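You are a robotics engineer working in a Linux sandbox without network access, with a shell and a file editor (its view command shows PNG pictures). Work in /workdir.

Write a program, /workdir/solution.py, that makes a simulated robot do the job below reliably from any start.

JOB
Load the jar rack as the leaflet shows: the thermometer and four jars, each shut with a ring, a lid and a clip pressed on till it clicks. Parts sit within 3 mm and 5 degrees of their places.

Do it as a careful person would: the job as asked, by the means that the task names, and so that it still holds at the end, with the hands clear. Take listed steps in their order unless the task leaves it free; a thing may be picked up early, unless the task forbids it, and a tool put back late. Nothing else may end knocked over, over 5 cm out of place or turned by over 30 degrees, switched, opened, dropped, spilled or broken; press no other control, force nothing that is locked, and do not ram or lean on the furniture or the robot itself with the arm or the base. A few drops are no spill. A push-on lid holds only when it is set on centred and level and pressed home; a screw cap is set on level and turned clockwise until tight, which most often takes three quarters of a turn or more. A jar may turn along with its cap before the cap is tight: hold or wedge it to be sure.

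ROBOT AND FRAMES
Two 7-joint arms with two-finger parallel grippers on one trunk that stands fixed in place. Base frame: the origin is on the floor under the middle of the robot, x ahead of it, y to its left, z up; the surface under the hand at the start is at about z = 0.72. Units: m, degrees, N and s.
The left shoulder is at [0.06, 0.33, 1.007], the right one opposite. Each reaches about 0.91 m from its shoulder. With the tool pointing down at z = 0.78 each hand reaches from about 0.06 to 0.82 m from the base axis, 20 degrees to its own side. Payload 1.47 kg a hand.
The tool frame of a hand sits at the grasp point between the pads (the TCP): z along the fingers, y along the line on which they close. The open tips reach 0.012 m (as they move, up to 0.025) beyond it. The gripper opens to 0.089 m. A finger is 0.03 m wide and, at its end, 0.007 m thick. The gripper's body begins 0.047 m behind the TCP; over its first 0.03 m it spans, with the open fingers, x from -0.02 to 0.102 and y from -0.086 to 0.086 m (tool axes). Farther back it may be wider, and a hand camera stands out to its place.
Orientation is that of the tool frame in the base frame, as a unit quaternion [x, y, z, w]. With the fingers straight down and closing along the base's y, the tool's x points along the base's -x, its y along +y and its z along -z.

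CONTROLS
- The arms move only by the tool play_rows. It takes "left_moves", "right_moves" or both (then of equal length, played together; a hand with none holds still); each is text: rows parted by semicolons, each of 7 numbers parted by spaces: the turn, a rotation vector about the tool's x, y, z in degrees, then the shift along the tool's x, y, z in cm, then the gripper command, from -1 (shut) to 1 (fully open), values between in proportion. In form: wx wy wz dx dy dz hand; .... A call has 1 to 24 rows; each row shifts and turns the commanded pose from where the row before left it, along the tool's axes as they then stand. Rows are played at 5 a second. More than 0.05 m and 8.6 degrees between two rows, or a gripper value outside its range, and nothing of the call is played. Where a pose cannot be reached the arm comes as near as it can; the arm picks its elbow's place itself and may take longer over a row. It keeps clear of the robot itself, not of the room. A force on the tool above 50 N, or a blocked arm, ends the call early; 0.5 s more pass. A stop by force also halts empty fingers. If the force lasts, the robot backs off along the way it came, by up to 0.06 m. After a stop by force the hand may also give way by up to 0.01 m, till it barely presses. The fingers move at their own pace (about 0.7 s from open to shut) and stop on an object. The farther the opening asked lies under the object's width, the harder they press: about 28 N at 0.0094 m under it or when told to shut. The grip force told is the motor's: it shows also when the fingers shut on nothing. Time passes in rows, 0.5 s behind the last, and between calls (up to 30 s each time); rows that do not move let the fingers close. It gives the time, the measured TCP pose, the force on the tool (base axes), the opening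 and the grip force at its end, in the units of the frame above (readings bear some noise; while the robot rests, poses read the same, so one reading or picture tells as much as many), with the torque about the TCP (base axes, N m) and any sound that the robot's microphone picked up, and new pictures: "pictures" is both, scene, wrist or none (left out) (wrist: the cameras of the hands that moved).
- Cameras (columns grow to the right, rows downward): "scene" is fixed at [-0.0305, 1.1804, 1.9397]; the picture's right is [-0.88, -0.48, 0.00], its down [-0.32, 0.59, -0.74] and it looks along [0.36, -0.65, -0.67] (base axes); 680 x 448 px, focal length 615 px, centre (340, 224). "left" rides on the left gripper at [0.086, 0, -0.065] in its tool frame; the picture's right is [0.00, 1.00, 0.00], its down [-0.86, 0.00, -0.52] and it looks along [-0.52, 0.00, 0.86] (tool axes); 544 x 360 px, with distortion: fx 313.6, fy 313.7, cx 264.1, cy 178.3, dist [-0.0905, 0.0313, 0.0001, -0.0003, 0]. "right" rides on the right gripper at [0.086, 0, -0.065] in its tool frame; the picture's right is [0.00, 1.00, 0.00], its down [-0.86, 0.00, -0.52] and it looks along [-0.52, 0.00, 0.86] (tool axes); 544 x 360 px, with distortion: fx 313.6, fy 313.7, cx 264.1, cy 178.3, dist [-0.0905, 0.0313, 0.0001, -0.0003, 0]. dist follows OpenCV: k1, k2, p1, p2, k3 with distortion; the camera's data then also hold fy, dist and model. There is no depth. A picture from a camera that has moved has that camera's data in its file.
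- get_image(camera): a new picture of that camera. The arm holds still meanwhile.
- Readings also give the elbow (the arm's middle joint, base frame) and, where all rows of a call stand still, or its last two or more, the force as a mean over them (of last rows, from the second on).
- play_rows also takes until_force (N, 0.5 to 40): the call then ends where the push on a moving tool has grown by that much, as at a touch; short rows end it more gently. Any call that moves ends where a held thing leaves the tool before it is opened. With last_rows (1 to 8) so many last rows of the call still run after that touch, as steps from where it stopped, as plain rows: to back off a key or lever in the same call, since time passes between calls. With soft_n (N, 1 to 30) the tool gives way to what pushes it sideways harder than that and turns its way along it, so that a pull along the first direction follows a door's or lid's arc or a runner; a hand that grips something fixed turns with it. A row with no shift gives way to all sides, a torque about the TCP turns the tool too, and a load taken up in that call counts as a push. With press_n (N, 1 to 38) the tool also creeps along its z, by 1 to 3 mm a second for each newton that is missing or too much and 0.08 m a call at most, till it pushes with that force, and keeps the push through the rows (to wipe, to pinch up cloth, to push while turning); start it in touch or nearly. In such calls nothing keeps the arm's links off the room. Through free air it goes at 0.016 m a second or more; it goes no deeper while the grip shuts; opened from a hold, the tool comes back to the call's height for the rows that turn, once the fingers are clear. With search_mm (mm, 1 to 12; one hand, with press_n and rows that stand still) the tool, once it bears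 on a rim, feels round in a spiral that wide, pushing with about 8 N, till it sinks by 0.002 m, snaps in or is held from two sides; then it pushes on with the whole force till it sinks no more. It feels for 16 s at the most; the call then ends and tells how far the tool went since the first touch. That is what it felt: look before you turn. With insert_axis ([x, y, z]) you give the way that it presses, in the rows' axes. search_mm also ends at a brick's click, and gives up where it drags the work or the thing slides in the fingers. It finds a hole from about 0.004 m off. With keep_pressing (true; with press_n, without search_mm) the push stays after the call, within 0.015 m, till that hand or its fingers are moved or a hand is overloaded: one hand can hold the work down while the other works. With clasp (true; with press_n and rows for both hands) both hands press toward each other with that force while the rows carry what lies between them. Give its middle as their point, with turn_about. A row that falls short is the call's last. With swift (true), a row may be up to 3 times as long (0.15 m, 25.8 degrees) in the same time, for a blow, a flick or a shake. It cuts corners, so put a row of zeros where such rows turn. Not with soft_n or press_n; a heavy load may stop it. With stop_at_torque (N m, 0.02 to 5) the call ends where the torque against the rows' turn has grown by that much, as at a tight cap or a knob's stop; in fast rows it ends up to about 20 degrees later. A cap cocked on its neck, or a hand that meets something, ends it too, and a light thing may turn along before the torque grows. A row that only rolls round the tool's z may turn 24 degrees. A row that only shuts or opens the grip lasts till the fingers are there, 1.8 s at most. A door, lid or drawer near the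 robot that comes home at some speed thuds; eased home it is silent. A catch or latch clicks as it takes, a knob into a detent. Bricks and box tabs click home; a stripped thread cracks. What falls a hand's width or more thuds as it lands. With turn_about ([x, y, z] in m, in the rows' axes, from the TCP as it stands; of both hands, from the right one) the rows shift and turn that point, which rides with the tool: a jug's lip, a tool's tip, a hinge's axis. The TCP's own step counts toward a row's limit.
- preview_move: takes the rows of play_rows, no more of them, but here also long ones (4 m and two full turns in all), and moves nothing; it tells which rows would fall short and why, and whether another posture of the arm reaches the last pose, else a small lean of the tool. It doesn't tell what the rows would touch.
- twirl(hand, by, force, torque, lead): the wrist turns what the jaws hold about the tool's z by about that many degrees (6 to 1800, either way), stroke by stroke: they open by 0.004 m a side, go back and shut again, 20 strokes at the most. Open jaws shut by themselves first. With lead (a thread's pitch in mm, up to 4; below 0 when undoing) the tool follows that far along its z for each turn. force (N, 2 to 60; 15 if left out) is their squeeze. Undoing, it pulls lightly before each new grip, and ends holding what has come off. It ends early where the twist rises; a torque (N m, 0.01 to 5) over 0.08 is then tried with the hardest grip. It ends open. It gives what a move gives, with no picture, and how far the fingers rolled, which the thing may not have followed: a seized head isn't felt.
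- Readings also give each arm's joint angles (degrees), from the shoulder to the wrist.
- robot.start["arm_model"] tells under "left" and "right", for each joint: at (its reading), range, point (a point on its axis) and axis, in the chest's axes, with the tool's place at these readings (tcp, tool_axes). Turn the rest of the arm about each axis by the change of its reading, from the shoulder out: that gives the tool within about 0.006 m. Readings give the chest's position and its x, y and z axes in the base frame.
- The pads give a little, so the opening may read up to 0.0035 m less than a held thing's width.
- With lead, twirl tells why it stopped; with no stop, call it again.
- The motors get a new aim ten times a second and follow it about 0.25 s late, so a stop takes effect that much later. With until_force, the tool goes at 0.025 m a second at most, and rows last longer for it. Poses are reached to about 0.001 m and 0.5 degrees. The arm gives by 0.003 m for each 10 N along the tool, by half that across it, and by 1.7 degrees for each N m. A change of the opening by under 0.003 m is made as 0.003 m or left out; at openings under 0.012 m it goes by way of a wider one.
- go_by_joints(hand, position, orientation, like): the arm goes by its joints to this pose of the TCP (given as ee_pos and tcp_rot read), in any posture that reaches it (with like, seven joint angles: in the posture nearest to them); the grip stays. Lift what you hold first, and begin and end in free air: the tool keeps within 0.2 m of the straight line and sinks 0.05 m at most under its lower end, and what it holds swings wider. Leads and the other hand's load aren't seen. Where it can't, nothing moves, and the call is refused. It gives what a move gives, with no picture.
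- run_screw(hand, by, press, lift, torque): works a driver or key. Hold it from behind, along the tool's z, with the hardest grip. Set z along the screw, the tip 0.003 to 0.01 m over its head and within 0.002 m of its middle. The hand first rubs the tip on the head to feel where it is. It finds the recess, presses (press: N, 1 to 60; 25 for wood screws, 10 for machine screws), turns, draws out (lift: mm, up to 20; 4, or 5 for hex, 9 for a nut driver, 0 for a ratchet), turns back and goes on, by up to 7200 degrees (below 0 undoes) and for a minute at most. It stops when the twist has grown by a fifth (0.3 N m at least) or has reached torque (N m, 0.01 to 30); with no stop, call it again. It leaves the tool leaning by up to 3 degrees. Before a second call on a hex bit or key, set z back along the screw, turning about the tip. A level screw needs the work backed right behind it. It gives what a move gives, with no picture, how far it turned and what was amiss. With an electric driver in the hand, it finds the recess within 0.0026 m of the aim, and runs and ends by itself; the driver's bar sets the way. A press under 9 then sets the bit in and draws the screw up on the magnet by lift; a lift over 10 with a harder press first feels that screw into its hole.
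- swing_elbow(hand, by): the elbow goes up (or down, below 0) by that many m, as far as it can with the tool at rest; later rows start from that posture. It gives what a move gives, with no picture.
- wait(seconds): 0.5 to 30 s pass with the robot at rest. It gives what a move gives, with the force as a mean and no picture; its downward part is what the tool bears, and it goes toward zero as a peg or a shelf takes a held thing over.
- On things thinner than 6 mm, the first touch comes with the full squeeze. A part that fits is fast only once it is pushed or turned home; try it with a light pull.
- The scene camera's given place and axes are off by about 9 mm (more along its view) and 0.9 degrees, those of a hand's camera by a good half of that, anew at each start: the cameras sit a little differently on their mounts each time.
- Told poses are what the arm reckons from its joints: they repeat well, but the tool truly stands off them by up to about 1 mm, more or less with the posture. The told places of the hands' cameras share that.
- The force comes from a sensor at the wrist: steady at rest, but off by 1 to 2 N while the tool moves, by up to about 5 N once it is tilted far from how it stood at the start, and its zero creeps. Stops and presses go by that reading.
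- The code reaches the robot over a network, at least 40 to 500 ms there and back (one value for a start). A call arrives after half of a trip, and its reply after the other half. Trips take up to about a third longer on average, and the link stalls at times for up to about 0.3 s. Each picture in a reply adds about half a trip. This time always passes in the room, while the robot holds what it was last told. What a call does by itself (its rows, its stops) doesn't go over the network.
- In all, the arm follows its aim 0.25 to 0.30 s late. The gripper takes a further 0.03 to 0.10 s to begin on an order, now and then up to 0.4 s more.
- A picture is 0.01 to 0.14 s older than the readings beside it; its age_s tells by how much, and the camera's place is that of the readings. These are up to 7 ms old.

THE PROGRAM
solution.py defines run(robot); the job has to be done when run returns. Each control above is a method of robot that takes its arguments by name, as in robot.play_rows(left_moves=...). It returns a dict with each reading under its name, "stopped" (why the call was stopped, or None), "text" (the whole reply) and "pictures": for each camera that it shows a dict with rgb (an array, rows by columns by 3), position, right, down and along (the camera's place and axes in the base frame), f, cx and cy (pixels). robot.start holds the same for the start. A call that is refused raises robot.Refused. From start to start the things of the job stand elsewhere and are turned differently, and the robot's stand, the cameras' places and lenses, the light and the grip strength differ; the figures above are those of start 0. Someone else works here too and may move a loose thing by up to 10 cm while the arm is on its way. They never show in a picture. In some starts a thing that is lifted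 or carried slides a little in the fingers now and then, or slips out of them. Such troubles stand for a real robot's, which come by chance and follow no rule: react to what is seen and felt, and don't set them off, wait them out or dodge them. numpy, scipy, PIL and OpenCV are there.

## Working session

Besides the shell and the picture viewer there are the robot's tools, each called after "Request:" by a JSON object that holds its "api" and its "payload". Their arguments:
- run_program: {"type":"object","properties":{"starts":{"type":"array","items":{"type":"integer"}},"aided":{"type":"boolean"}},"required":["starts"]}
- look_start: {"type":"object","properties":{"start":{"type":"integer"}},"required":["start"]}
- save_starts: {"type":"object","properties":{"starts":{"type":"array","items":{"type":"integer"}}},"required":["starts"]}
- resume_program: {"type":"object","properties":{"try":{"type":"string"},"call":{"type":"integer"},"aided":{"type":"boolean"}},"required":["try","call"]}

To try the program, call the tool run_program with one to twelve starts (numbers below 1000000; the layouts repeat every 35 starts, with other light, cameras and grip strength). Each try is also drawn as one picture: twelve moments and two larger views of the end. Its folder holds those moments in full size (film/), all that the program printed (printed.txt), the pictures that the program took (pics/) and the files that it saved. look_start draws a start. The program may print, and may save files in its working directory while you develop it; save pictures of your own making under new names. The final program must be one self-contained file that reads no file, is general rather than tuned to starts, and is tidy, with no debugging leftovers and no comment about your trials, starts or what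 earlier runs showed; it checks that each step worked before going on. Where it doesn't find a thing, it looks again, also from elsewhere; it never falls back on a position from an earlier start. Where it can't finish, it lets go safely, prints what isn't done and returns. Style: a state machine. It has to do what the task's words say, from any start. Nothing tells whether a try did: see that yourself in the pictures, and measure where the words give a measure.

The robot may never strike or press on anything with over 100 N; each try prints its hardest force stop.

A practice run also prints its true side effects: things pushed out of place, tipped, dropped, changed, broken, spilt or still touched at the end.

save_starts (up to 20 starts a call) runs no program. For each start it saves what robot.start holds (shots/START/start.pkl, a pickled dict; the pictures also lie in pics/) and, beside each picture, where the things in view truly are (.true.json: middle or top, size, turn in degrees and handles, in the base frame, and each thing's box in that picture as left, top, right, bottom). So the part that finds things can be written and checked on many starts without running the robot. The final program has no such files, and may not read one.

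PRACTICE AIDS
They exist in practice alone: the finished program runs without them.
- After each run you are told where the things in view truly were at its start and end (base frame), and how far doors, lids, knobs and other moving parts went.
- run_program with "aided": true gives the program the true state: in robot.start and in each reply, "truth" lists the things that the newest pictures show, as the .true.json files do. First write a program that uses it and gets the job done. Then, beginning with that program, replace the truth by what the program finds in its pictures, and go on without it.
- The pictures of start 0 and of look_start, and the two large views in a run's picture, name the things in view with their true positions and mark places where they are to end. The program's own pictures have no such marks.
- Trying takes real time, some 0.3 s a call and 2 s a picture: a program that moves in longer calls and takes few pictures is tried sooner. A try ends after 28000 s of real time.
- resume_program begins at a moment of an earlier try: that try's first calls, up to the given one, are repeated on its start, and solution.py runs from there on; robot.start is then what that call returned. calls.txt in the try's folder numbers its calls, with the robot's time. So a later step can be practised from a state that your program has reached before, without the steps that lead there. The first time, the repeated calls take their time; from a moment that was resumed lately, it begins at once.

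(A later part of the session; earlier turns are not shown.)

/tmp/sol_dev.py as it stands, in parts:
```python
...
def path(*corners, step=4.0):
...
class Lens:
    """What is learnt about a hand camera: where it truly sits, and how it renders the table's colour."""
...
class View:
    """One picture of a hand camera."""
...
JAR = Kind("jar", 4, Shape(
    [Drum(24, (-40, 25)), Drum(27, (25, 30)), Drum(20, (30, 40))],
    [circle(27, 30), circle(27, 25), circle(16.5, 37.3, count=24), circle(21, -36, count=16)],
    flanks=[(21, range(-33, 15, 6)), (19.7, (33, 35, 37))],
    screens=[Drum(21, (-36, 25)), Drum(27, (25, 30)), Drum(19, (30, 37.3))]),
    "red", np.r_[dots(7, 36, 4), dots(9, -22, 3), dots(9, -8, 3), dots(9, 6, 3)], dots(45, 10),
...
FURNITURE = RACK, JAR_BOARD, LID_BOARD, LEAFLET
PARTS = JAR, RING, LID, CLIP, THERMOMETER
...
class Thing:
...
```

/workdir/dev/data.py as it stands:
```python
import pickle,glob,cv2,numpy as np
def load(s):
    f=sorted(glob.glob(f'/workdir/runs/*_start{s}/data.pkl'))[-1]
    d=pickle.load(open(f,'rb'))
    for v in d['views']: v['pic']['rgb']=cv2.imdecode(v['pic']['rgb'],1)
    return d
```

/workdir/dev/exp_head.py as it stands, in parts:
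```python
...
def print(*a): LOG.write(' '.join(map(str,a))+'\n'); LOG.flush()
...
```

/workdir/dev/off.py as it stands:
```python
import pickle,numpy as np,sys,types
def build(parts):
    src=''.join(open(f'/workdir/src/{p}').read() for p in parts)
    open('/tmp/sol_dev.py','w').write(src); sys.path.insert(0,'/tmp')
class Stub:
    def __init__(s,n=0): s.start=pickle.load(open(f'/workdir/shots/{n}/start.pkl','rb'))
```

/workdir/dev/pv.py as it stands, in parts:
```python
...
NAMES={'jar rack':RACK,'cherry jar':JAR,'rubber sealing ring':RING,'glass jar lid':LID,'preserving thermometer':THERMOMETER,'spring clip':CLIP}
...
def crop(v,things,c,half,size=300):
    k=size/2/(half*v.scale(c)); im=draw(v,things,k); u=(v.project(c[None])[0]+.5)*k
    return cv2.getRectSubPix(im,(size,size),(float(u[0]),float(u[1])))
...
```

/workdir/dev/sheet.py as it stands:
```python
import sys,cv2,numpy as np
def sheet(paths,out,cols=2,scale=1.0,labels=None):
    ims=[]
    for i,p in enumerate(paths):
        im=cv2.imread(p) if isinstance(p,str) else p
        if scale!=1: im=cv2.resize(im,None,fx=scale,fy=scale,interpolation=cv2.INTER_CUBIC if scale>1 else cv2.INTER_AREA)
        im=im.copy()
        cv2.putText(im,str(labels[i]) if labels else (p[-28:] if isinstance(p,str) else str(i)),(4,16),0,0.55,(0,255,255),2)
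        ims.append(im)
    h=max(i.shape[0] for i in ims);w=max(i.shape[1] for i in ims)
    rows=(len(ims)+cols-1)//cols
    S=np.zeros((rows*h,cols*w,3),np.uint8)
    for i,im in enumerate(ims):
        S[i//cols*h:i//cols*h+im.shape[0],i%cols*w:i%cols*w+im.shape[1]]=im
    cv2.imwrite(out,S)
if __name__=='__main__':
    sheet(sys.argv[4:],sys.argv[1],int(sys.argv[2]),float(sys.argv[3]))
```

```bash
cd /workdir; cut -c1-210 runs/018_start35/log.txt | head -150
```

```text
SURVEY #0 t=0 cpu=0
  #5 look left [-14 -37  12 144  26  31 -17]
  #7 look left [-13  17  15  81   0  61   2]
  #9 look left [  5   5  22 104 -18  40  21]
  #11 look left [  5   5  22 103 -17  40  21]
  #15 look right [ 22 -39 -20 145 -17  29  14]
  #17 look right [ 19  18 -25  80  15  63  -6]
  #19 look right [ 41   5 -15 103 -12  40  18]
  #21 look right [ 41   5 -15 103 -12  40  18]
     find_furniture rack 0.38 (650.4 -3.4 720.0) t0.0 y85.4 ERR [  0.4   2.6 -31. ] t0 y-94.0
     find_furniture jar b 0.58 (618.1 281.5 720.0) t0.0 y0.0
     find_furniture lid b 0.57 (622.0 -258.1 720.0) t0.0 y-0.2
     find_furniture leafl 0.48 (782.3 11.5 720.0) t0.0 y0.1
  #24 look right [ 38  19 -15 107  16  29  18]
  #26 look right [ 50  22 -11 104 -21  33 -15]
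  #28 look right [  29   16    8  108  -12   48 -136]
  #32 look left [ 9 31 16 85 -7 52 63]
  #34 look left [ 35  43  16  68 -42  65  22]
  #36 look left [  -6   24   50  106  -32   54 -122]
     find_parts jar 0.75 (707.1 336.9 769.0) t0.0 ERR [ 0.1 -0.1 -0. ] t0 y170.0
     find_parts jar 0.74 (623.0 397.9 769.0) t0.0 ERR [ 0.  -0.1 -0. ] t0 y-139.0
     find_parts jar 0.72 (622.2 280.0 769.0) t0.0 ERR [ 0.2 -0.  -0. ] t0 y-90.0
     find_parts jar 0.68 (707.1 253.8 769.0) t0.0 ERR [ 0.1 -0.2 -0. ] t0 y-111.0
     find_parts ring 0.79 (537.2 374.9 740.5) t0.0 ERR [ 0.2 -0.1  0.5] t0 y-90.0
     find_parts ring 0.76 (537.2 311.8 740.5) t0.0 ERR [ 0.2 -0.2  0.5] t0 y-90.0
     find_parts ring 0.73 (537.1 248.8 740.5) t0.0 ERR [ 0.1 -0.2  0.5] t0 y-90.0
     find_parts ring 0.70 (537.1 185.7 740.5) t0.0 ERR [ 0.1 -0.3  0.5] t0 y-90.0
     find_parts lid 0.55 (666.2 -257.3 737.0) t0.0 ERR [-0.8 -0.3 -0. ] t0 y-90.0
     find_parts lid 0.55 (576.3 -257.2 737.0) t0.0 ERR [-0.7 -0.2 -0. ] t0 y-90.0
     find_parts lid 0.46 (666.6 -172.0 737.0) t0.0 ERR [-0.4 -0.  -0. ] t0 y-90.0
     find_parts lid 0.46 (576.7 -172.4 737.0) t0.0 ERR [-0.3 -0.4 -0. ] t0 y-90.0
     find_parts clip 0.53 (512.4 -310.3 735.0) t90.0 y-144.8 ERR [-0.6 -0.3 -0. ] t90 y-145.0
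     find_parts clip 0.46 (511.8 -410.5 731.6) t81.4 y-162.1
     find_parts clip 0.41 (757.1 -351.3 732.0) t104.3 y88.0 ERR [-1.9 -0.3 -1. ] t110 y88.0
     find_parts therm 0.48 (692.2 190.2 798.0) t0.0 ERR [ 0.2  0.2 -0. ] t0 y-90.0
SEARCH #36 t=88 cpu=35
  #38 look left [ 11  56  36  77 -22  32 -86]
  #41 look left [35 48  3 80 12 26 37]
     find_parts lid 0.57 (667.3 -172.1 737.0) t0.0 ERR [ 0.3 -0.1 -0. ] t0 y-90.0
     refit lid 0.56 (667.3 -172.1 737.0) t0.0 ERR [ 0.3 -0.1 -0. ] t0 y-90.0
SEARCH #41 t=124 cpu=35
  #43 look left [41 47  0 75  8 47 44]
  #45 look left [ 54  41  -5  90 -31  32   4]
     find_parts lid 0.64 (577.6 -172.0 737.0) t0.0 ERR [ 0.6 -0.  -0. ] t0 y-90.0
     refit lid 0.66 (577.7 -172.0 737.0) t0.0 ERR [ 0.7 -0.  -0. ] t0 y-90.0
SEARCH #45 t=130 cpu=36
  #47 look left [ 52  50   8  78 -31  30 -21]
  #49 look left [ 46  48   8 107  -3 -28  26]
     find_parts clip 0.75 (513.3 -310.7 735.0) t90.0 y-145.1 ERR [ 0.3 -0.7 -0. ] t90 y-145.0
     refit clip 0.75 (513.3 -310.7 735.0) t90.0 y-145.1 ERR [ 0.3 -0.7 -0. ] t90 y-145.0
SEARCH #49 t=137 cpu=38
  #53 look right [ -4  11  -6 129   1  40  49]
  #55 look right [ -7   4   0 142 -17  23 -28]
     find_parts clip 0.66 (511.9 -410.5 730.9) t78.3 y-162.6 ERR [-0.1 -0.5 -1.1] t79 y-163.0
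     refit clip 0.66 (511.9 -410.5 730.9) t78.2 y-162.6 ERR [-0.1 -0.5 -1.1] t79 y-163.0
SEARCH #55 t=156 cpu=41
  #57 look right [ -8  41  10  87 -12  40 -60]
  #59 look right [-20  44  12  84  25  42 -19]
     find_parts clip 0.60 (757.3 -351.5 732.2) t107.1 y88.0 ERR [-1.7 -0.5 -0.8] t110 y88.0
     refit clip 0.62 (757.3 -351.6 732.3) t107.7 y88.0 ERR [-1.7 -0.6 -0.7] t110 y88.0
SEARCH #59 t=165 cpu=43
  #61 look right [ 31  50  16  68 -20  36 -49]
  #63 look right [ 14  51  27  78  18  23 -10]
     find_parts therm 0.43 (691.6 189.8 798.0) t0.0 ERR [-0.4 -0.2 -0. ] t0 y-90.0
     refit therm 0.43 (691.6 189.8 798.0) t0.0 ERR [-0.4 -0.2 -0. ] t0 y-90.0
SEARCH #63 t=176 cpu=44
CHOOSE #63 t=176 cpu=44
  MOVE jar 0.75 (707.1 336.9 769.0) t0.0 ERR [ 0.1 -0.1 -0. ] t0 y170.0 left hold 0 10>10 seat 2 [696.5  33.5 769. ] t0 held [-4.8  0.  45. ] cost 2.0
GRASP #63 t=176 cpu=49
  #67 look left [-2 31  2 92 -1 48  0]
     narrow jar 0.55 (707.1 337.0 769.0) t0.0 ERR [ 0.1 -0.  -0. ] t0 y170.0
  #70 play_rows  [703.9 337.3 828.9] F [0.3 0.1 0.5] gap 73.4/74.00 0.00N stopped in row 8 (left hand): the force on the tool changed 
    left 14.4
  TROUBLE the fingers met something on their way down to the jar
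RECOVER #70 t=201 cpu=49
  #71 play_rows  [703.8 337.3 828.8] F [-0.2  0.1  1.3] gap 73.4/74.00 0.40N 
SEARCH #73 t=206 cpu=49
  #75 look left [-7 32 -2 81 12 57 23]
  #77 look left [  8  17   0 111 -28  31 -11]
     find_parts jar 0.56 (702.5 364.7 769.0) t0.0 ERR [ 0.5 -0.3  0. ] t0 y170.0
SEARCH #77 t=212 cpu=51
  #79 look left [ -2  30   3  96 -14  44 -26]
  #81 look left [-6 31 -2 95 14 45 20]
     find_parts jar 0.40 (702.9 364.8 769.0) t0.0 ERR [ 0.9 -0.2 -0. ] t0 y170.0
     refit jar 0.38 (703.9 366.7 768.8) t3.5 ERR [ 1.9  1.7 -0.2] t0 y170.0
SEARCH #81 t=219 cpu=52
CHOOSE #81 t=219 cpu=52
  MOVE jar 0.74 (623.0 397.9 769.0) t0.0 ERR [ 0.  -0.1 -0. ] t0 y-139.0 left hold 0 10>10 seat 2 [696.5  33.5 769. ] t0 held [-4.8  0.  45. ] cost 2.0
GRASP #81 t=219 cpu=57
  #83 look left [ -5  17  -2 113   0  40   2]
     narrow jar 0.56 (623.4 398.0 769.0) t0.0 ERR [ 0.4 -0.  -0. ] t0 y-139.0
  #86 play_rows  [618.8 397.3 815.4] F [ 0.  -0.1 -0.3] gap 73.4/74.00 0.00N 
    left 0.4
  #87 play_rows  [618.8 397.3 815.6] F [ 0.1 -0.3  0.3] gap 54.0/44.50 23.50N 
CARRY #88 t=236 cpu=57
  #90 look left [20 44  8 71 -8 56 10]
     narrow jar 0.28 (696.7 33.6 831.0) t0.1 ERR [-2.3  1.6 -4. ] t3 y-167.0
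     narrow jar 0.36 (701.5 31.5 833.6) t6.2 ERR [ 2.5 -0.5 -1.4] t3 y-167.0
    load [-1.   0.2 47.8] change [3.7 0.2 2.8] [-0.2  6.3 -0. ]
     narrow rack 0.38 (650.6 -5.7 720.0) t0.0 y85.6 ERR [  0.6   0.3 -31. ] t0 y-94.0
  #91 play_rows  [695.3  34.5 885.2] F [-0.3  0.2 -2.2] gap 54.0/44.50 23.10N 
  #92 look left [21 51  8 57 -7 70  9]
     narrow jar 0.36 (698.1 33.8 836.6) t0.2 ERR [ 2.1 -0.2 -1.4] t3 y-167.0
     narrow jar 0.38 (697.9 33.8 836.5) t0.2 ERR [ 1.9 -0.2 -1.5] t3 y-167.0
    load [-1.   0.2 47.8] change [ 0. -0.  0.] [-0. -0. -0.]
     narrow rack 0.39 (650.4 -5.7 720.0) t0.0 y85.6 ERR [  0.4   0.3 -31. ] t0 y-94.0
PUT #92 t=241 cpu=57
  #93 play_rows  [693.9  34.6 884.7] F [ 0.1  0.2 -2.2] gap 54.0/44.50 23.60N 
  #94 play_rows  [694.1  34.9 816. ] F [-0.2  0.2 -1.8] gap 54.0/44.50 23.40N stopped in row 13 (left hand): the force on the tool changed
    left -1.1
VERIFY #97 t=251 cpu=57
  #98 look left [21 50  8 57 -7 70  9]
     narrow jar 0.43 (696.5 33.9 769.0) t0.0 ERR [ 0.5 -0.1  0. ] t0 y-167.0
     narrow jar 0.43 (698.1 34.6 770.0) t2.6 ERR [2.1 0.6 1. ] t0 y-167.0
CHOOSE #98 t=251 cpu=57
  MOVE jar 0.68 (707.1 253.8 769.0) t0.0 ERR [ 6.1 16.8 -0. ] t0 y-115.0 left hold 0 20>20 seat 0 [690.  -51.9 769. ] t0 held [-9.4  0.  43.8] cost 2.1
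GRASP #98 t=251 cpu=61
  #100 look left [  0  26   7 103  -1  31  -6]
     narrow jar 0.15 (700.6 246.6 769.0) t0.0 ERR [-0.4  9.6  0. ] t0 y-115.0
SEARCH #100 t=258 cpu=61
  #102 look left [ 11  36   6  76 -16  61 -15]
  #104 look left [ -4  15   4 114  22  26  21]
     find_parts jar 0.68 (704.0 347.4 769.0) t0.0 ERR [-0.  -0.6  0. ] t0 y166.0
     find_parts jar 0.49 (700.8 237.2 769.0) t0.0 ERR [-0.2  0.2 -0. ] t0 y-115.0
SEARCH #104 t=264 cpu=63
  #106 look left [-5 31 -1 95 13 45 22]
  #108 look left [  0  31   4  96 -15  44 -25]
     find_parts jar 0.40 (704.2 347.6 769.0) t0.0 ERR [ 0.2 -0.4 -0. ] t0 y166.0
     refit jar 0.38 (705.2 349.5 769.1) t3.6 ERR [1.2 1.5 0.1] t0 y166.0
SEARCH #108 t=271 cpu=64
  #110 look left [  9  33   4  91 -17  48 -14]
  #112 look left [ 5 30  0 96 11 43 34]
     find_parts jar 0.39 (699.7 232.7 769.0) t0.0 ERR [-0.3  0.7  0. ] t0 y-115.0
     refit jar 0.39 (698.5 231.9 770.0) t2.9 ERR [-1.5 -0.1  1. ] t0 y-115.0
SEARCH #112 t=278 cpu=65
CHOOSE #112 t=278 cpu=65
  MOVE jar 0.39 (698.5 231.9 770.0) t2.9 ERR [-1.5 -0.1  1. ] t0 y-115.0 left hold 0 18>20 seat 0 [690.  -51.9 769. ] t0 held [-9.4  0.  43.8] cost 2.1
GRASP #112 t=278 cpu=68
  #114 look left [  6  26   3 102  -3  35   8]
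     narrow jar 0.56 (699.1 231.7 770.0) t3.0 ERR [-0.9 -0.3  1. ] t0 y-115.0
  #117 play_rows  [694.9 233.3 828. ] F [ 0.3 -0.1 -0.1] gap 74.2/74.00 0.20N stopped in row 9 (left hand): the force on the tool changed 
    left 13.1
  TROUBLE the fingers met something on their way down to the jar
RECOVER #117 t=290 cpu=68
SEARCH #120 t=294 cpu=68
  #122 look left [ 2 29 -1 87 11 54 33]
  #124 look left [ 13  35   6  76 -16  62 -14]
     find_parts jar 0.63 (704.2 342.7 769.0) t0.0 ERR [ 0.2 -0.3  0. ] t0 y166.0
     find_parts jar 0.47 (700.6 232.5 769.0) t0.0 ERR [0.6 0.5 0. ] t0 y-115.0
SEARCH #124 t=301 cpu=70
```

```bash
cd /workdir; cut -c1-210 runs/018_start35/log.txt | sed -n 150,330p | grep -v "find_parts\|look \|SEARCH"; mkdir -p out; python dev/sheet.py out/a.png 3 0.9 runs/018_start35/v00{67,75,83,90,98}.jpg runs/018_start35/v0100.jpg
```

```text
     refit jar 0.34 (704.4 342.8 769.0) t0.0 ERR [ 0.4 -0.2 -0. ] t0 y166.0
     refit jar 0.41 (700.8 232.3 769.0) t0.0 ERR [ 0.8  0.3 -0. ] t0 y-115.0
CHOOSE #132 t=316 cpu=73
  MOVE jar 0.41 (700.8 232.3 769.0) t0.0 ERR [ 0.8  0.3 -0. ] t0 y-115.0 left hold 0 20>20 seat 0 [690.  -51.9 769. ] t0 held [-9.4  0.  43.8] cost 2.1
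GRASP #132 t=316 cpu=76
     narrow jar 0.67 (700.5 232.1 769.0) t0.0 ERR [0.5 0.1 0. ] t0 y-115.0
  #137 play_rows  [693.9 235.3 813.7] F [ 0.  -0.2  0.2] gap 74.2/74.00 0.00N 
    left 0.1
  #138 play_rows  [693.9 235.4 813.8] F [-0.2  0.2  0.6] gap 53.6/44.50 23.30N 
CARRY #139 t=332 cpu=76
     narrow jar 0.46 (690.0 -52.6 838.5) t0.5 ERR [ 0.  -0.6 -0.5] t1 y-120.0
     narrow jar 0.52 (687.8 -51.0 844.6) t5.4 ERR [-2.2  1.   5.6] t1 y-120.0
    load [-9.7 -0.  37.5] change [-0.3 -0.  -6.3] [ 0.1 -5.9  0. ]
     narrow rack 0.35 (650.1 -6.1 720.0) t0.0 y85.5 ERR [  0.1  -0.1 -31. ] t0 y-94.0
  #142 play_rows  [682.2 -47.7 877. ] F [ 0.3  0.2 -1.8] gap 53.6/44.50 23.40N 
     narrow jar 0.46 (689.2 -53.0 834.1) t0.4 ERR [-2.8  2.   1.1] t6 y-120.0
     narrow jar 0.54 (688.2 -52.3 830.8) t3.1 ERR [-3.8  2.7 -2.2] t6 y-120.0
    load [-14.3  -0.1  44. ] change [-4.6 -0.1  6.5] [ 0.1 -3.4  0.1]
     narrow rack 0.28 (650.3 -6.0 720.0) t0.0 y83.8 ERR [  0.3  -0.  -31. ] t0 y-94.0
PUT #143 t=337 cpu=77
  #144 play_rows  [680.8 -47.8 877.7] F [ 0.6  0.  -2. ] gap 53.6/44.50 23.60N 
  #145 play_rows  [680.9 -47.9 830.9] F [ 0.4  0.6 -0.7] gap 53.6/44.50 23.50N stopped in row 7 (left hand): the force on the tool changed 
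    left 15.4
  TROUBLE the jar stopped 15 mm short of its place
RECOVER #146 t=344 cpu=77
  #149 play_rows  [692.6 237.3 884.5] F [-0.1  0.1 -2. ] gap 53.6/44.50 23.50N 
  #150 play_rows  [691.8 237.4 814.7] F [-0.3  0.2 -1.4] gap 53.6/44.50 24.10N stopped in row 12 (left hand): the force on the tool changed
    left -0.5
     refit jar 0.38 (711.2 225.3 769.0) t0.0 ERR [ 0.2  0.3 -0. ] t0 y-116.0
     refit jar 0.46 (704.8 341.2 769.0) t0.0 ERR [ 0.8  0.2 -0. ] t0 y165.0
CHOOSE #165 t=377 cpu=81
  MOVE jar 0.72 (622.2 280.0 769.0) t0.0 ERR [ 5.2 17.  -0. ] t0 y-95.0 left hold 0 20>20 seat 0 [688.4 -53.4 769. ] t0 held [-9.4  0.  43.8] cost 2.1
GRASP #165 t=377 cpu=84
     narrow jar 0.16 (619.0 272.0 769.0) t0.0 ERR [2. 9. 0.] t0 y-95.0
     refit jar 0.47 (711.1 225.5 769.0) t0.0 ERR [ 0.1  0.5 -0. ] t0 y-116.0
CHOOSE #179 t=406 cpu=88
  MOVE jar 0.47 (711.1 225.5 769.0) t0.0 left hold 0 20>20 seat 0 [688.4 -53.4 769. ] t0 held [-9.4  0.  29.8] cost 2.1
GRASP #179 t=406 cpu=91
     narrow jar 0.09 (702.9 224.4 769.0) t0.0 ERR [12.9 -3.6 -0. ] t0 y-121.0
  #189 go_by_joints  [686.6 207.  868.7] F [6.3 0.3 3.1] gap 88.6/0.00 0.10N 
CHOOSE #190 t=429 cpu=95
  MOVE jar 0.46 (704.8 341.2 769.0) t0.0 ERR [12.8  0.2 -0. ] t0 y159.0 left hold 0 20>20 seat 0 [688.4 -53.4 769. ] t0 held [-9.4  0.  43.8] cost 2.1
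GRASP #190 t=429 cpu=97
     narrow jar 0.63 (692.2 341.4 769.0) t0.0 ERR [0.2 0.4 0. ] t0 y159.0
     refit jar 0.46 (692.6 341.6 769.0) t0.0 ERR [ 0.6  0.6 -0. ] t0 y159.0
     refit jar 0.37 (597.8 273.3 769.0) t0.0 ERR [ 0.8  0.3 -0. ] t0 y-101.0
CHOOSE #204 t=457 cpu=102
  MOVE jar 0.46 (692.6 341.6 769.0) t0.0 ERR [ 0.6  0.6 -0. ] t0 y159.0 left hold 0 20>20 seat 0 [688.4 -53.4 769. ] t0 held [-5.4  0.  43.8] cost 2.1
GRASP #204 t=457 cpu=105
     narrow jar 0.68 (692.6 341.7 769.0) t0.0 ERR [ 0.6  0.7 -0. ] t0 y159.0
  #209 play_rows  [681.7 341.9 812.8] F [-0.4  0.3  0.2] gap 74.2/74.00 0.10N 
    left 0.1
  #210 play_rows  [681.7 341.7 812.9] F [-0.6 -0.1  0.4] gap 53.6/44.50 23.30N 
CARRY #211 t=472 cpu=105
     narrow jar 0.49 (689.6 -54.1 836.9) t0.2 ERR [ 0.6 -0.1 -0.1] t0 y122.0
     narrow jar 0.56 (687.8 -52.8 834.9) t3.6 ERR [-1.2  1.2 -2.1] t0 y122.0
    load [-7.9 -0.1 45.6] change [-2.5 -0.1  1.8] [ 0.3 -3.6  0.1]
     narrow rack 0.37 (650.2 -5.9 720.0) t0.0 y85.5 ERR [  0.2   0.1 -31. ] t0 y-94.0
PUT #213 t=476 cpu=105
  #214 play_rows  [680.5 -44.4 881.2] F [-0.4  0.4 -1.9] gap 53.6/44.50 22.90N 
  #215 play_rows  [680.2 -45.  829.7] F [-0.5  0.2 -1.7] gap 53.6/44.50 24.00N stopped in row 8 (left hand): the force on the tool changed 
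    left 15.0
  TROUBLE the jar stopped 15 mm short of its place
RECOVER #216 t=483 cpu=105
  #219 play_rows  [680.9 342.  884.5] F [-0.2  0.  -1.9] gap 53.6/44.50 23.10N 
  #220 play_rows  [681.2 341.9 812.7] F [-0.7  0.3  1.2] gap 53.6/44.50 23.50N 
    left -2.6
     refit jar 0.40 (695.4 341.4 769.0) t0.0 ERR [ 0.4  0.4 -0. ] t0 y157.0
     refit jar 0.32 (668.5 165.9 769.9) t3.6 ERR [-1.5 -1.1  0.9] t0 y-179.0
CHOOSE #235 t=516 cpu=109
  MOVE jar 0.40 (695.4 341.4 769.0) t0.0 left hold 0 20>20 seat 0 [689.7 -52.1 769. ] t0 held [-9.4  0.  43.8] cost 2.1
GRASP #235 t=516 cpu=112
     narrow jar 0.05 (700.2 338.0 769.0) t0.0
     refit jar 0.39 (700.4 310.6 769.8) t3.2 ERR [2.4 0.6 0.8] t0 y151.0
     refit jar 0.40 (594.8 250.8 769.0) t0.0 ERR [ 0.8 -0.2 -0. ] t0 y-106.0
CHOOSE #249 t=544 cpu=116
  MOVE jar 0.40 (594.8 250.8 769.0) t0.0 ERR [ 0.8 -0.2 -0. ] t0 y-106.0 left hold 0 -20>-20 seat 0 [689.7 -52.1 769. ] t0 held [ 9.4  0.  43.8] cost 2.1
GRASP #249 t=544 cpu=119
     narrow jar 0.26 (594.7 250.8 769.0) t0.0 ERR [ 0.7 -0.2 -0. ] t0 y-106.0
  #254 play_rows  [600.4 249.4 813.9] F [-0.9  0.3  0.5] gap 74.2/74.00 0.10N 
    left -0.3
  #255 play_rows  [600.5 249.4 814.1] F [-0.5  0.5  0.8] gap 54.0/44.50 23.20N 
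```

View /workdir/out/a.png

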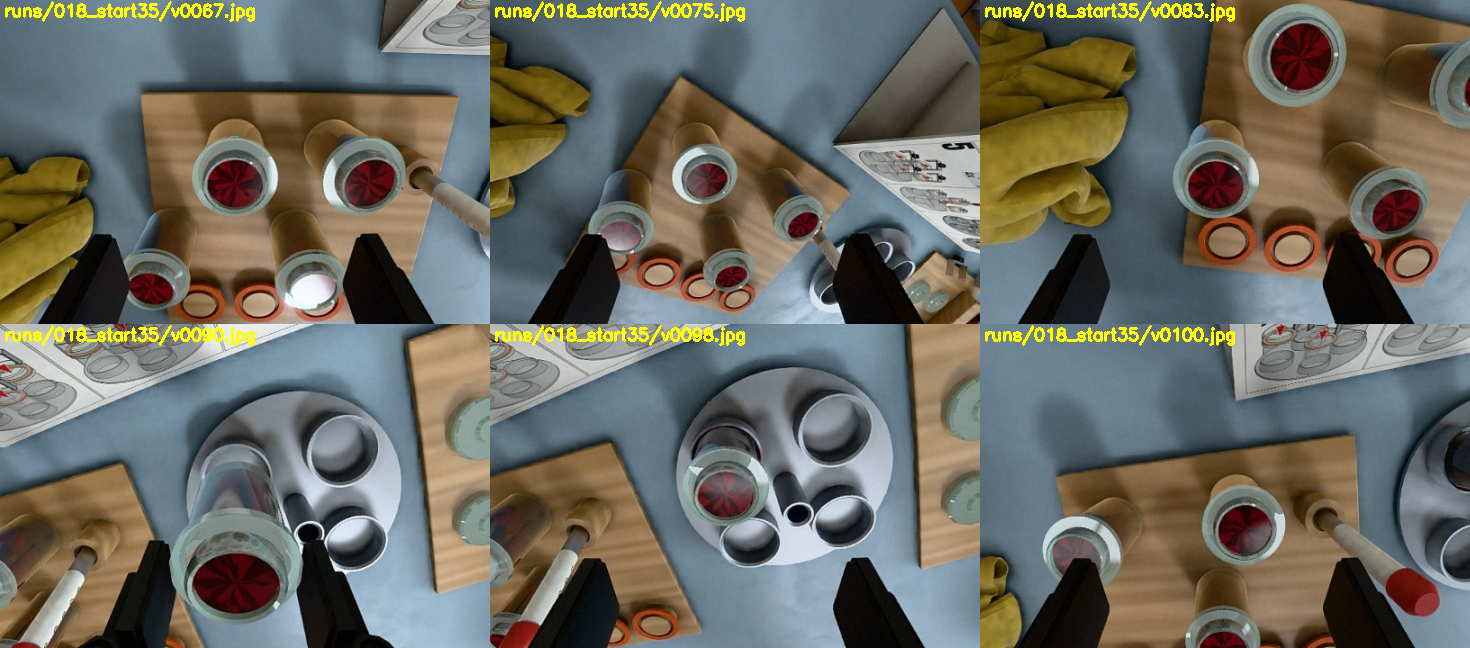

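```bash
cd /workdir; cat > dev/dv.py <<'E'
# load a run's pictures
import sys,os,time,pickle,glob; sys.path.insert(0,'/workdir/dev')
from pv import *
KINDS={k.name:k for k in FURNITURE+PARTS}
class Run:
    def __init__(s,name):
        s.dir=glob.glob('/workdir/runs/%s*'%name)[0]; d=pickle.load(open(s.dir+'/dev.pkl','rb')); s.pics,s.fits=d['pics'],d['fits']
    def view(s,n):
        p=s.pics[n]; l=Lens(); l.mount,l.table=p['mount'],p['table']
        return View(dict(p['pic'],rgb=cv2.imread(s.dir+'/v%04d.jpg'%n)[...,::-1].copy()),l,p['gap'])
    def things(s,n): return [Thing(KINDS[k],f) for k,f in s.pics[n]['things']]
    def load(s,n):
        l=s.pics[n]['load']; return l and Thing(KINDS[l[0]],l[1])
    def fitted(s,n): return [Thing(KINDS[k],f,sc) for m,_,k,f,sc in s.fits if m==n]
    def truth(s,n,kind,near):
        return min((t for t in s.pics[n]['truth'] if NAMES[t['name']] is kind),key=lambda t:np.linalg.norm(t['centre']-near))
E
cat > /tmp/a.py <<'E'
from dv import *
r=Run('018_start35'); ims=[]
for n in (90,141,212):
    v=r.view(n); f=r.fitted(n)
    ims+=[crop(v,[],f[0].place+.01*Z,.055,480)]
for n in (90,141,212):
    v=r.view(n); f=r.fitted(n)
    ims+=[crop(v,f[:1],f[0].place+.01*Z,.055,480)]
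    print(r.truth(n,JAR,f[0].place))
sheet(ims,'out/a.png',3)
E
PYTHONPATH=dev python /tmp/a.py
```

```text
Traceback (most recent call last):
  File "/tmp/a.py", line 1, in <module>
    from dv import *
  File "/workdir/dev/dv.py", line 3, in <module>
    from pv import *
  File "/workdir/dev/pv.py", line 4, in <module>
    from off import *; build(['a_base.py','b_arm.py','c_view.py','d_kinds.py','e_find.py']+[p for p in ('f_plan.py',) if os.path.exists('/workdir/src/'+p)]); from sol_dev import *
                                                                                                                                                              ^^^^^^^^^^^^^^^^^^^^^
  File "/tmp/sol_dev.py", line 11, in <module>
    import cv2
ModuleNotFoundError: No module named 'cv2'
```

View /workdir/out/a.png

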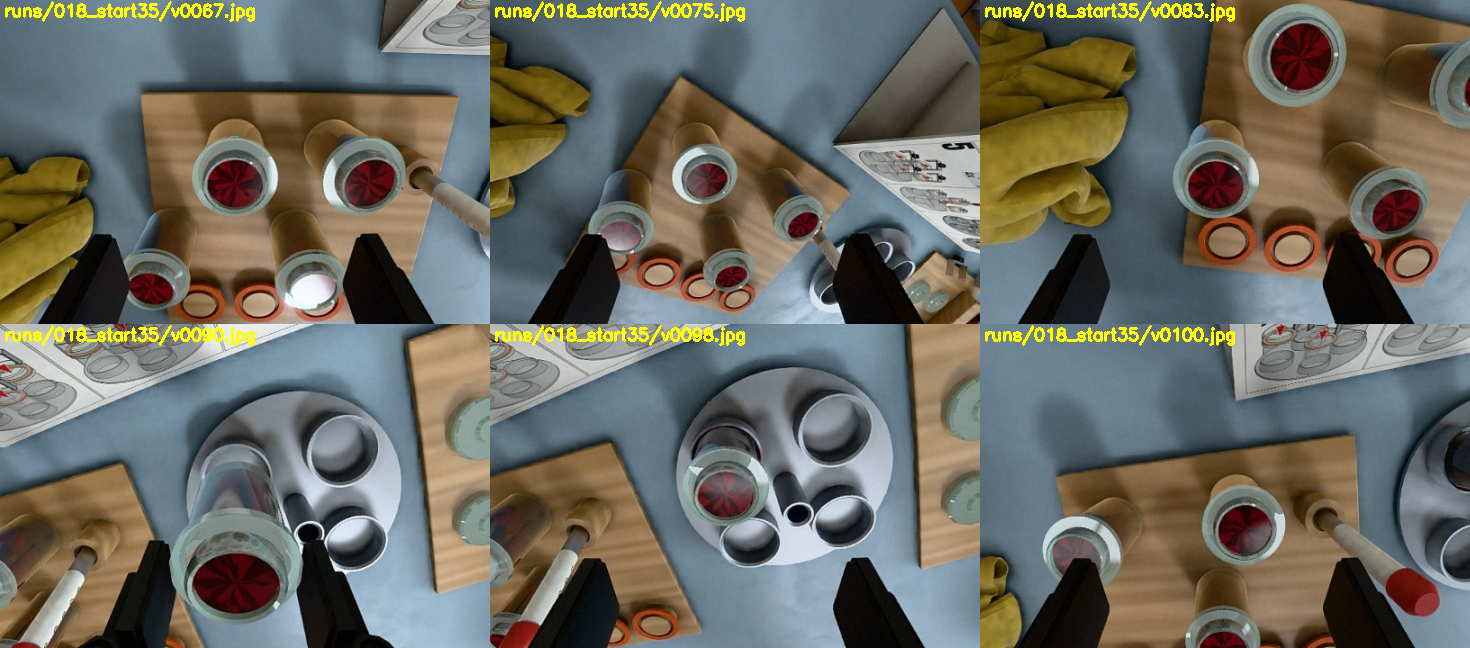

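```bash
cd /workdir; cat > dev/r <<'E'
#!/bin/bash
# run a scratch script (stdin) with the dev helpers
cd /workdir; rm -f out/a.png; (echo "import sys; sys.path.insert(0,'/workdir/dev'); from dv import *"; cat) > /tmp/scratch_$$.py; python /tmp/scratch_$$.py "$@"; rm /tmp/scratch_$$.py
E
chmod +x dev/r; dev/r < /tmp/a.py
```

```text
Traceback (most recent call last):
  File "/tmp/scratch_5418.py", line 5, in <module>
    v=r.view(n); f=r.fitted(n)
  File "/workdir/dev/dv.py", line 9, in view
    p=s.pics[n]; l=Lens(); l.mount,l.table=p['mount'],p['table']
      ~~~~~~^^^
KeyError: 212
```

View /workdir/out/a.png

```text
The path /workdir/out/a.png does not exist. Please provide a valid path.
```

```bash
cd /workdir; grep -A3 "^CARRY" runs/018_start35/log.txt runs/018_start43/log.txt | grep -v "^--" | cut -c1-170 | head -50; sed -i 's/212/213/g' /tmp/a.py; dev/r < /tmp/a.py
```

```text
runs/018_start35/log.txt:CARRY #88 t=236 cpu=57
runs/018_start35/log.txt-  #90 look left [20 44  8 71 -8 56 10]
runs/018_start35/log.txt-     narrow jar 0.28 (696.7 33.6 831.0) t0.1 ERR [-2.3  1.6 -4. ] t3 y-167.0
runs/018_start35/log.txt-     narrow jar 0.36 (701.5 31.5 833.6) t6.2 ERR [ 2.5 -0.5 -1.4] t3 y-167.0
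runs/018_start35/log.txt:CARRY #139 t=332 cpu=76
runs/018_start35/log.txt-  #141 look left [24 43 10 77 -8 41  1]
runs/018_start35/log.txt-     narrow jar 0.46 (690.0 -52.6 838.5) t0.5 ERR [ 0.  -0.6 -0.5] t1 y-120.0
runs/018_start35/log.txt-     narrow jar 0.52 (687.8 -51.0 844.6) t5.4 ERR [-2.2  1.   5.6] t1 y-120.0
runs/018_start35/log.txt:CARRY #211 t=472 cpu=105
runs/018_start35/log.txt-  #213 look left [24 42  9 78 -6 41 -2]
runs/018_start35/log.txt-     narrow jar 0.49 (689.6 -54.1 836.9) t0.2 ERR [ 0.6 -0.1 -0.1] t0 y122.0
runs/018_start35/log.txt-     narrow jar 0.56 (687.8 -52.8 834.9) t3.6 ERR [-1.2  1.2 -2.1] t0 y122.0
runs/018_start35/log.txt:CARRY #256 t=560 cpu=119
runs/018_start35/log.txt-  #259 look left [  15   49   30   70  -40   53 -131]
runs/018_start35/log.txt-     narrow jar 0.28 (695.4 -53.3 839.9) t0.5 ERR [-1.6  0.7 -0.1] t16 y83.0
runs/018_start35/log.txt-     narrow jar 0.49 (694.6 -53.1 838.8) t13.0 ERR [-2.4  0.9 -1.2] t16 y83.0
runs/018_start35/log.txt:CARRY #354 t=783 cpu=175
runs/018_start35/log.txt-  #356 look left [ 22  46  14  73 -12  42   1]
runs/018_start35/log.txt-     narrow jar 0.46 (690.3 -69.0 834.9) t0.5 ERR [ 0.3 -0.  -2.1] t0 y118.0
runs/018_start35/log.txt-     narrow jar 0.50 (688.7 -67.9 834.9) t2.9 ERR [-1.3  1.1 -2.1] t0 y118.0
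runs/018_start35/log.txt:CARRY #369 t=812 cpu=177
runs/018_start35/log.txt-  #371 look left [25 36  5 80 -3 64 68]
runs/018_start35/log.txt-     narrow jar 0.43 (617.3 29.3 841.4) t0.2 ERR [2.3 1.3 2.4] t0 y-52.0
runs/018_start35/log.txt-     narrow jar 0.51 (615.9 27.8 840.6) t2.0 ERR [ 0.9 -0.2  1.6] t0 y-52.0
runs/018_start43/log.txt:CARRY #101 t=277 cpu=60
runs/018_start43/log.txt-  #103 look left [ 35  42 -14  75  10  54   2]
runs/018_start43/log.txt-     narrow jar 0.32 (687.0 27.8 838.5) t0.3 ERR [ 0.  -0.2  1.5] t0 y-155.0
runs/018_start43/log.txt-     narrow jar 0.31 (689.7 27.9 839.0) t3.1 ERR [ 2.7 -0.1  2. ] t0 y-155.0
runs/018_start43/log.txt:CARRY #142 t=355 cpu=71
runs/018_start43/log.txt-  #144 look left [ 46  30 -30  96  17  60  82]
runs/018_start43/log.txt-     narrow jar 0.21 (604.3 121.8 838.8) t0.2 ERR [0.3 1.8 1.8] t0 y72.0
runs/018_start43/log.txt-     narrow jar 0.30 (604.0 120.3 838.1) t1.2 ERR [0.  0.3 1.1] t0 y72.0
runs/018_start43/log.txt:CARRY #157 t=388 cpu=74
runs/018_start43/log.txt-  #159 play_rows  [598.6  33.4 884.2] F [ 0.   0.4 -2. ] gap 53.6/44.50 23.00N 
runs/018_start43/log.txt-  #160 look left [ 53  36 -32  86  20  64 103]
runs/018_start43/log.txt-     narrow jar 0.30 (598.7 36.5 839.7) t0.3 ERR [-0.3  1.5  1.7] t1 y-10.0
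{'name': 'cherry jar', 'centre': [0.699, 0.032, 0.835], 'size': [0.054, 0.054, 0.08], 'yaw': -167.0, 'tilt': 3, 'foot_top_z': [0.793, 0.877]}
{'name': 'cherry jar', 'centre': [0.69, -0.052, 0.839], 'size': [0.054, 0.054, 0.08], 'yaw': -120.0, 'tilt': 1, 'foot_top_z': [0.799, 0.879]}
{'name': 'cherry jar', 'centre': [0.689, -0.054, 0.837], 'size': [0.054, 0.054, 0.08], 'yaw': 122.0, 'tilt': 0, 'foot_top_z': [0.797, 0.877]}
```

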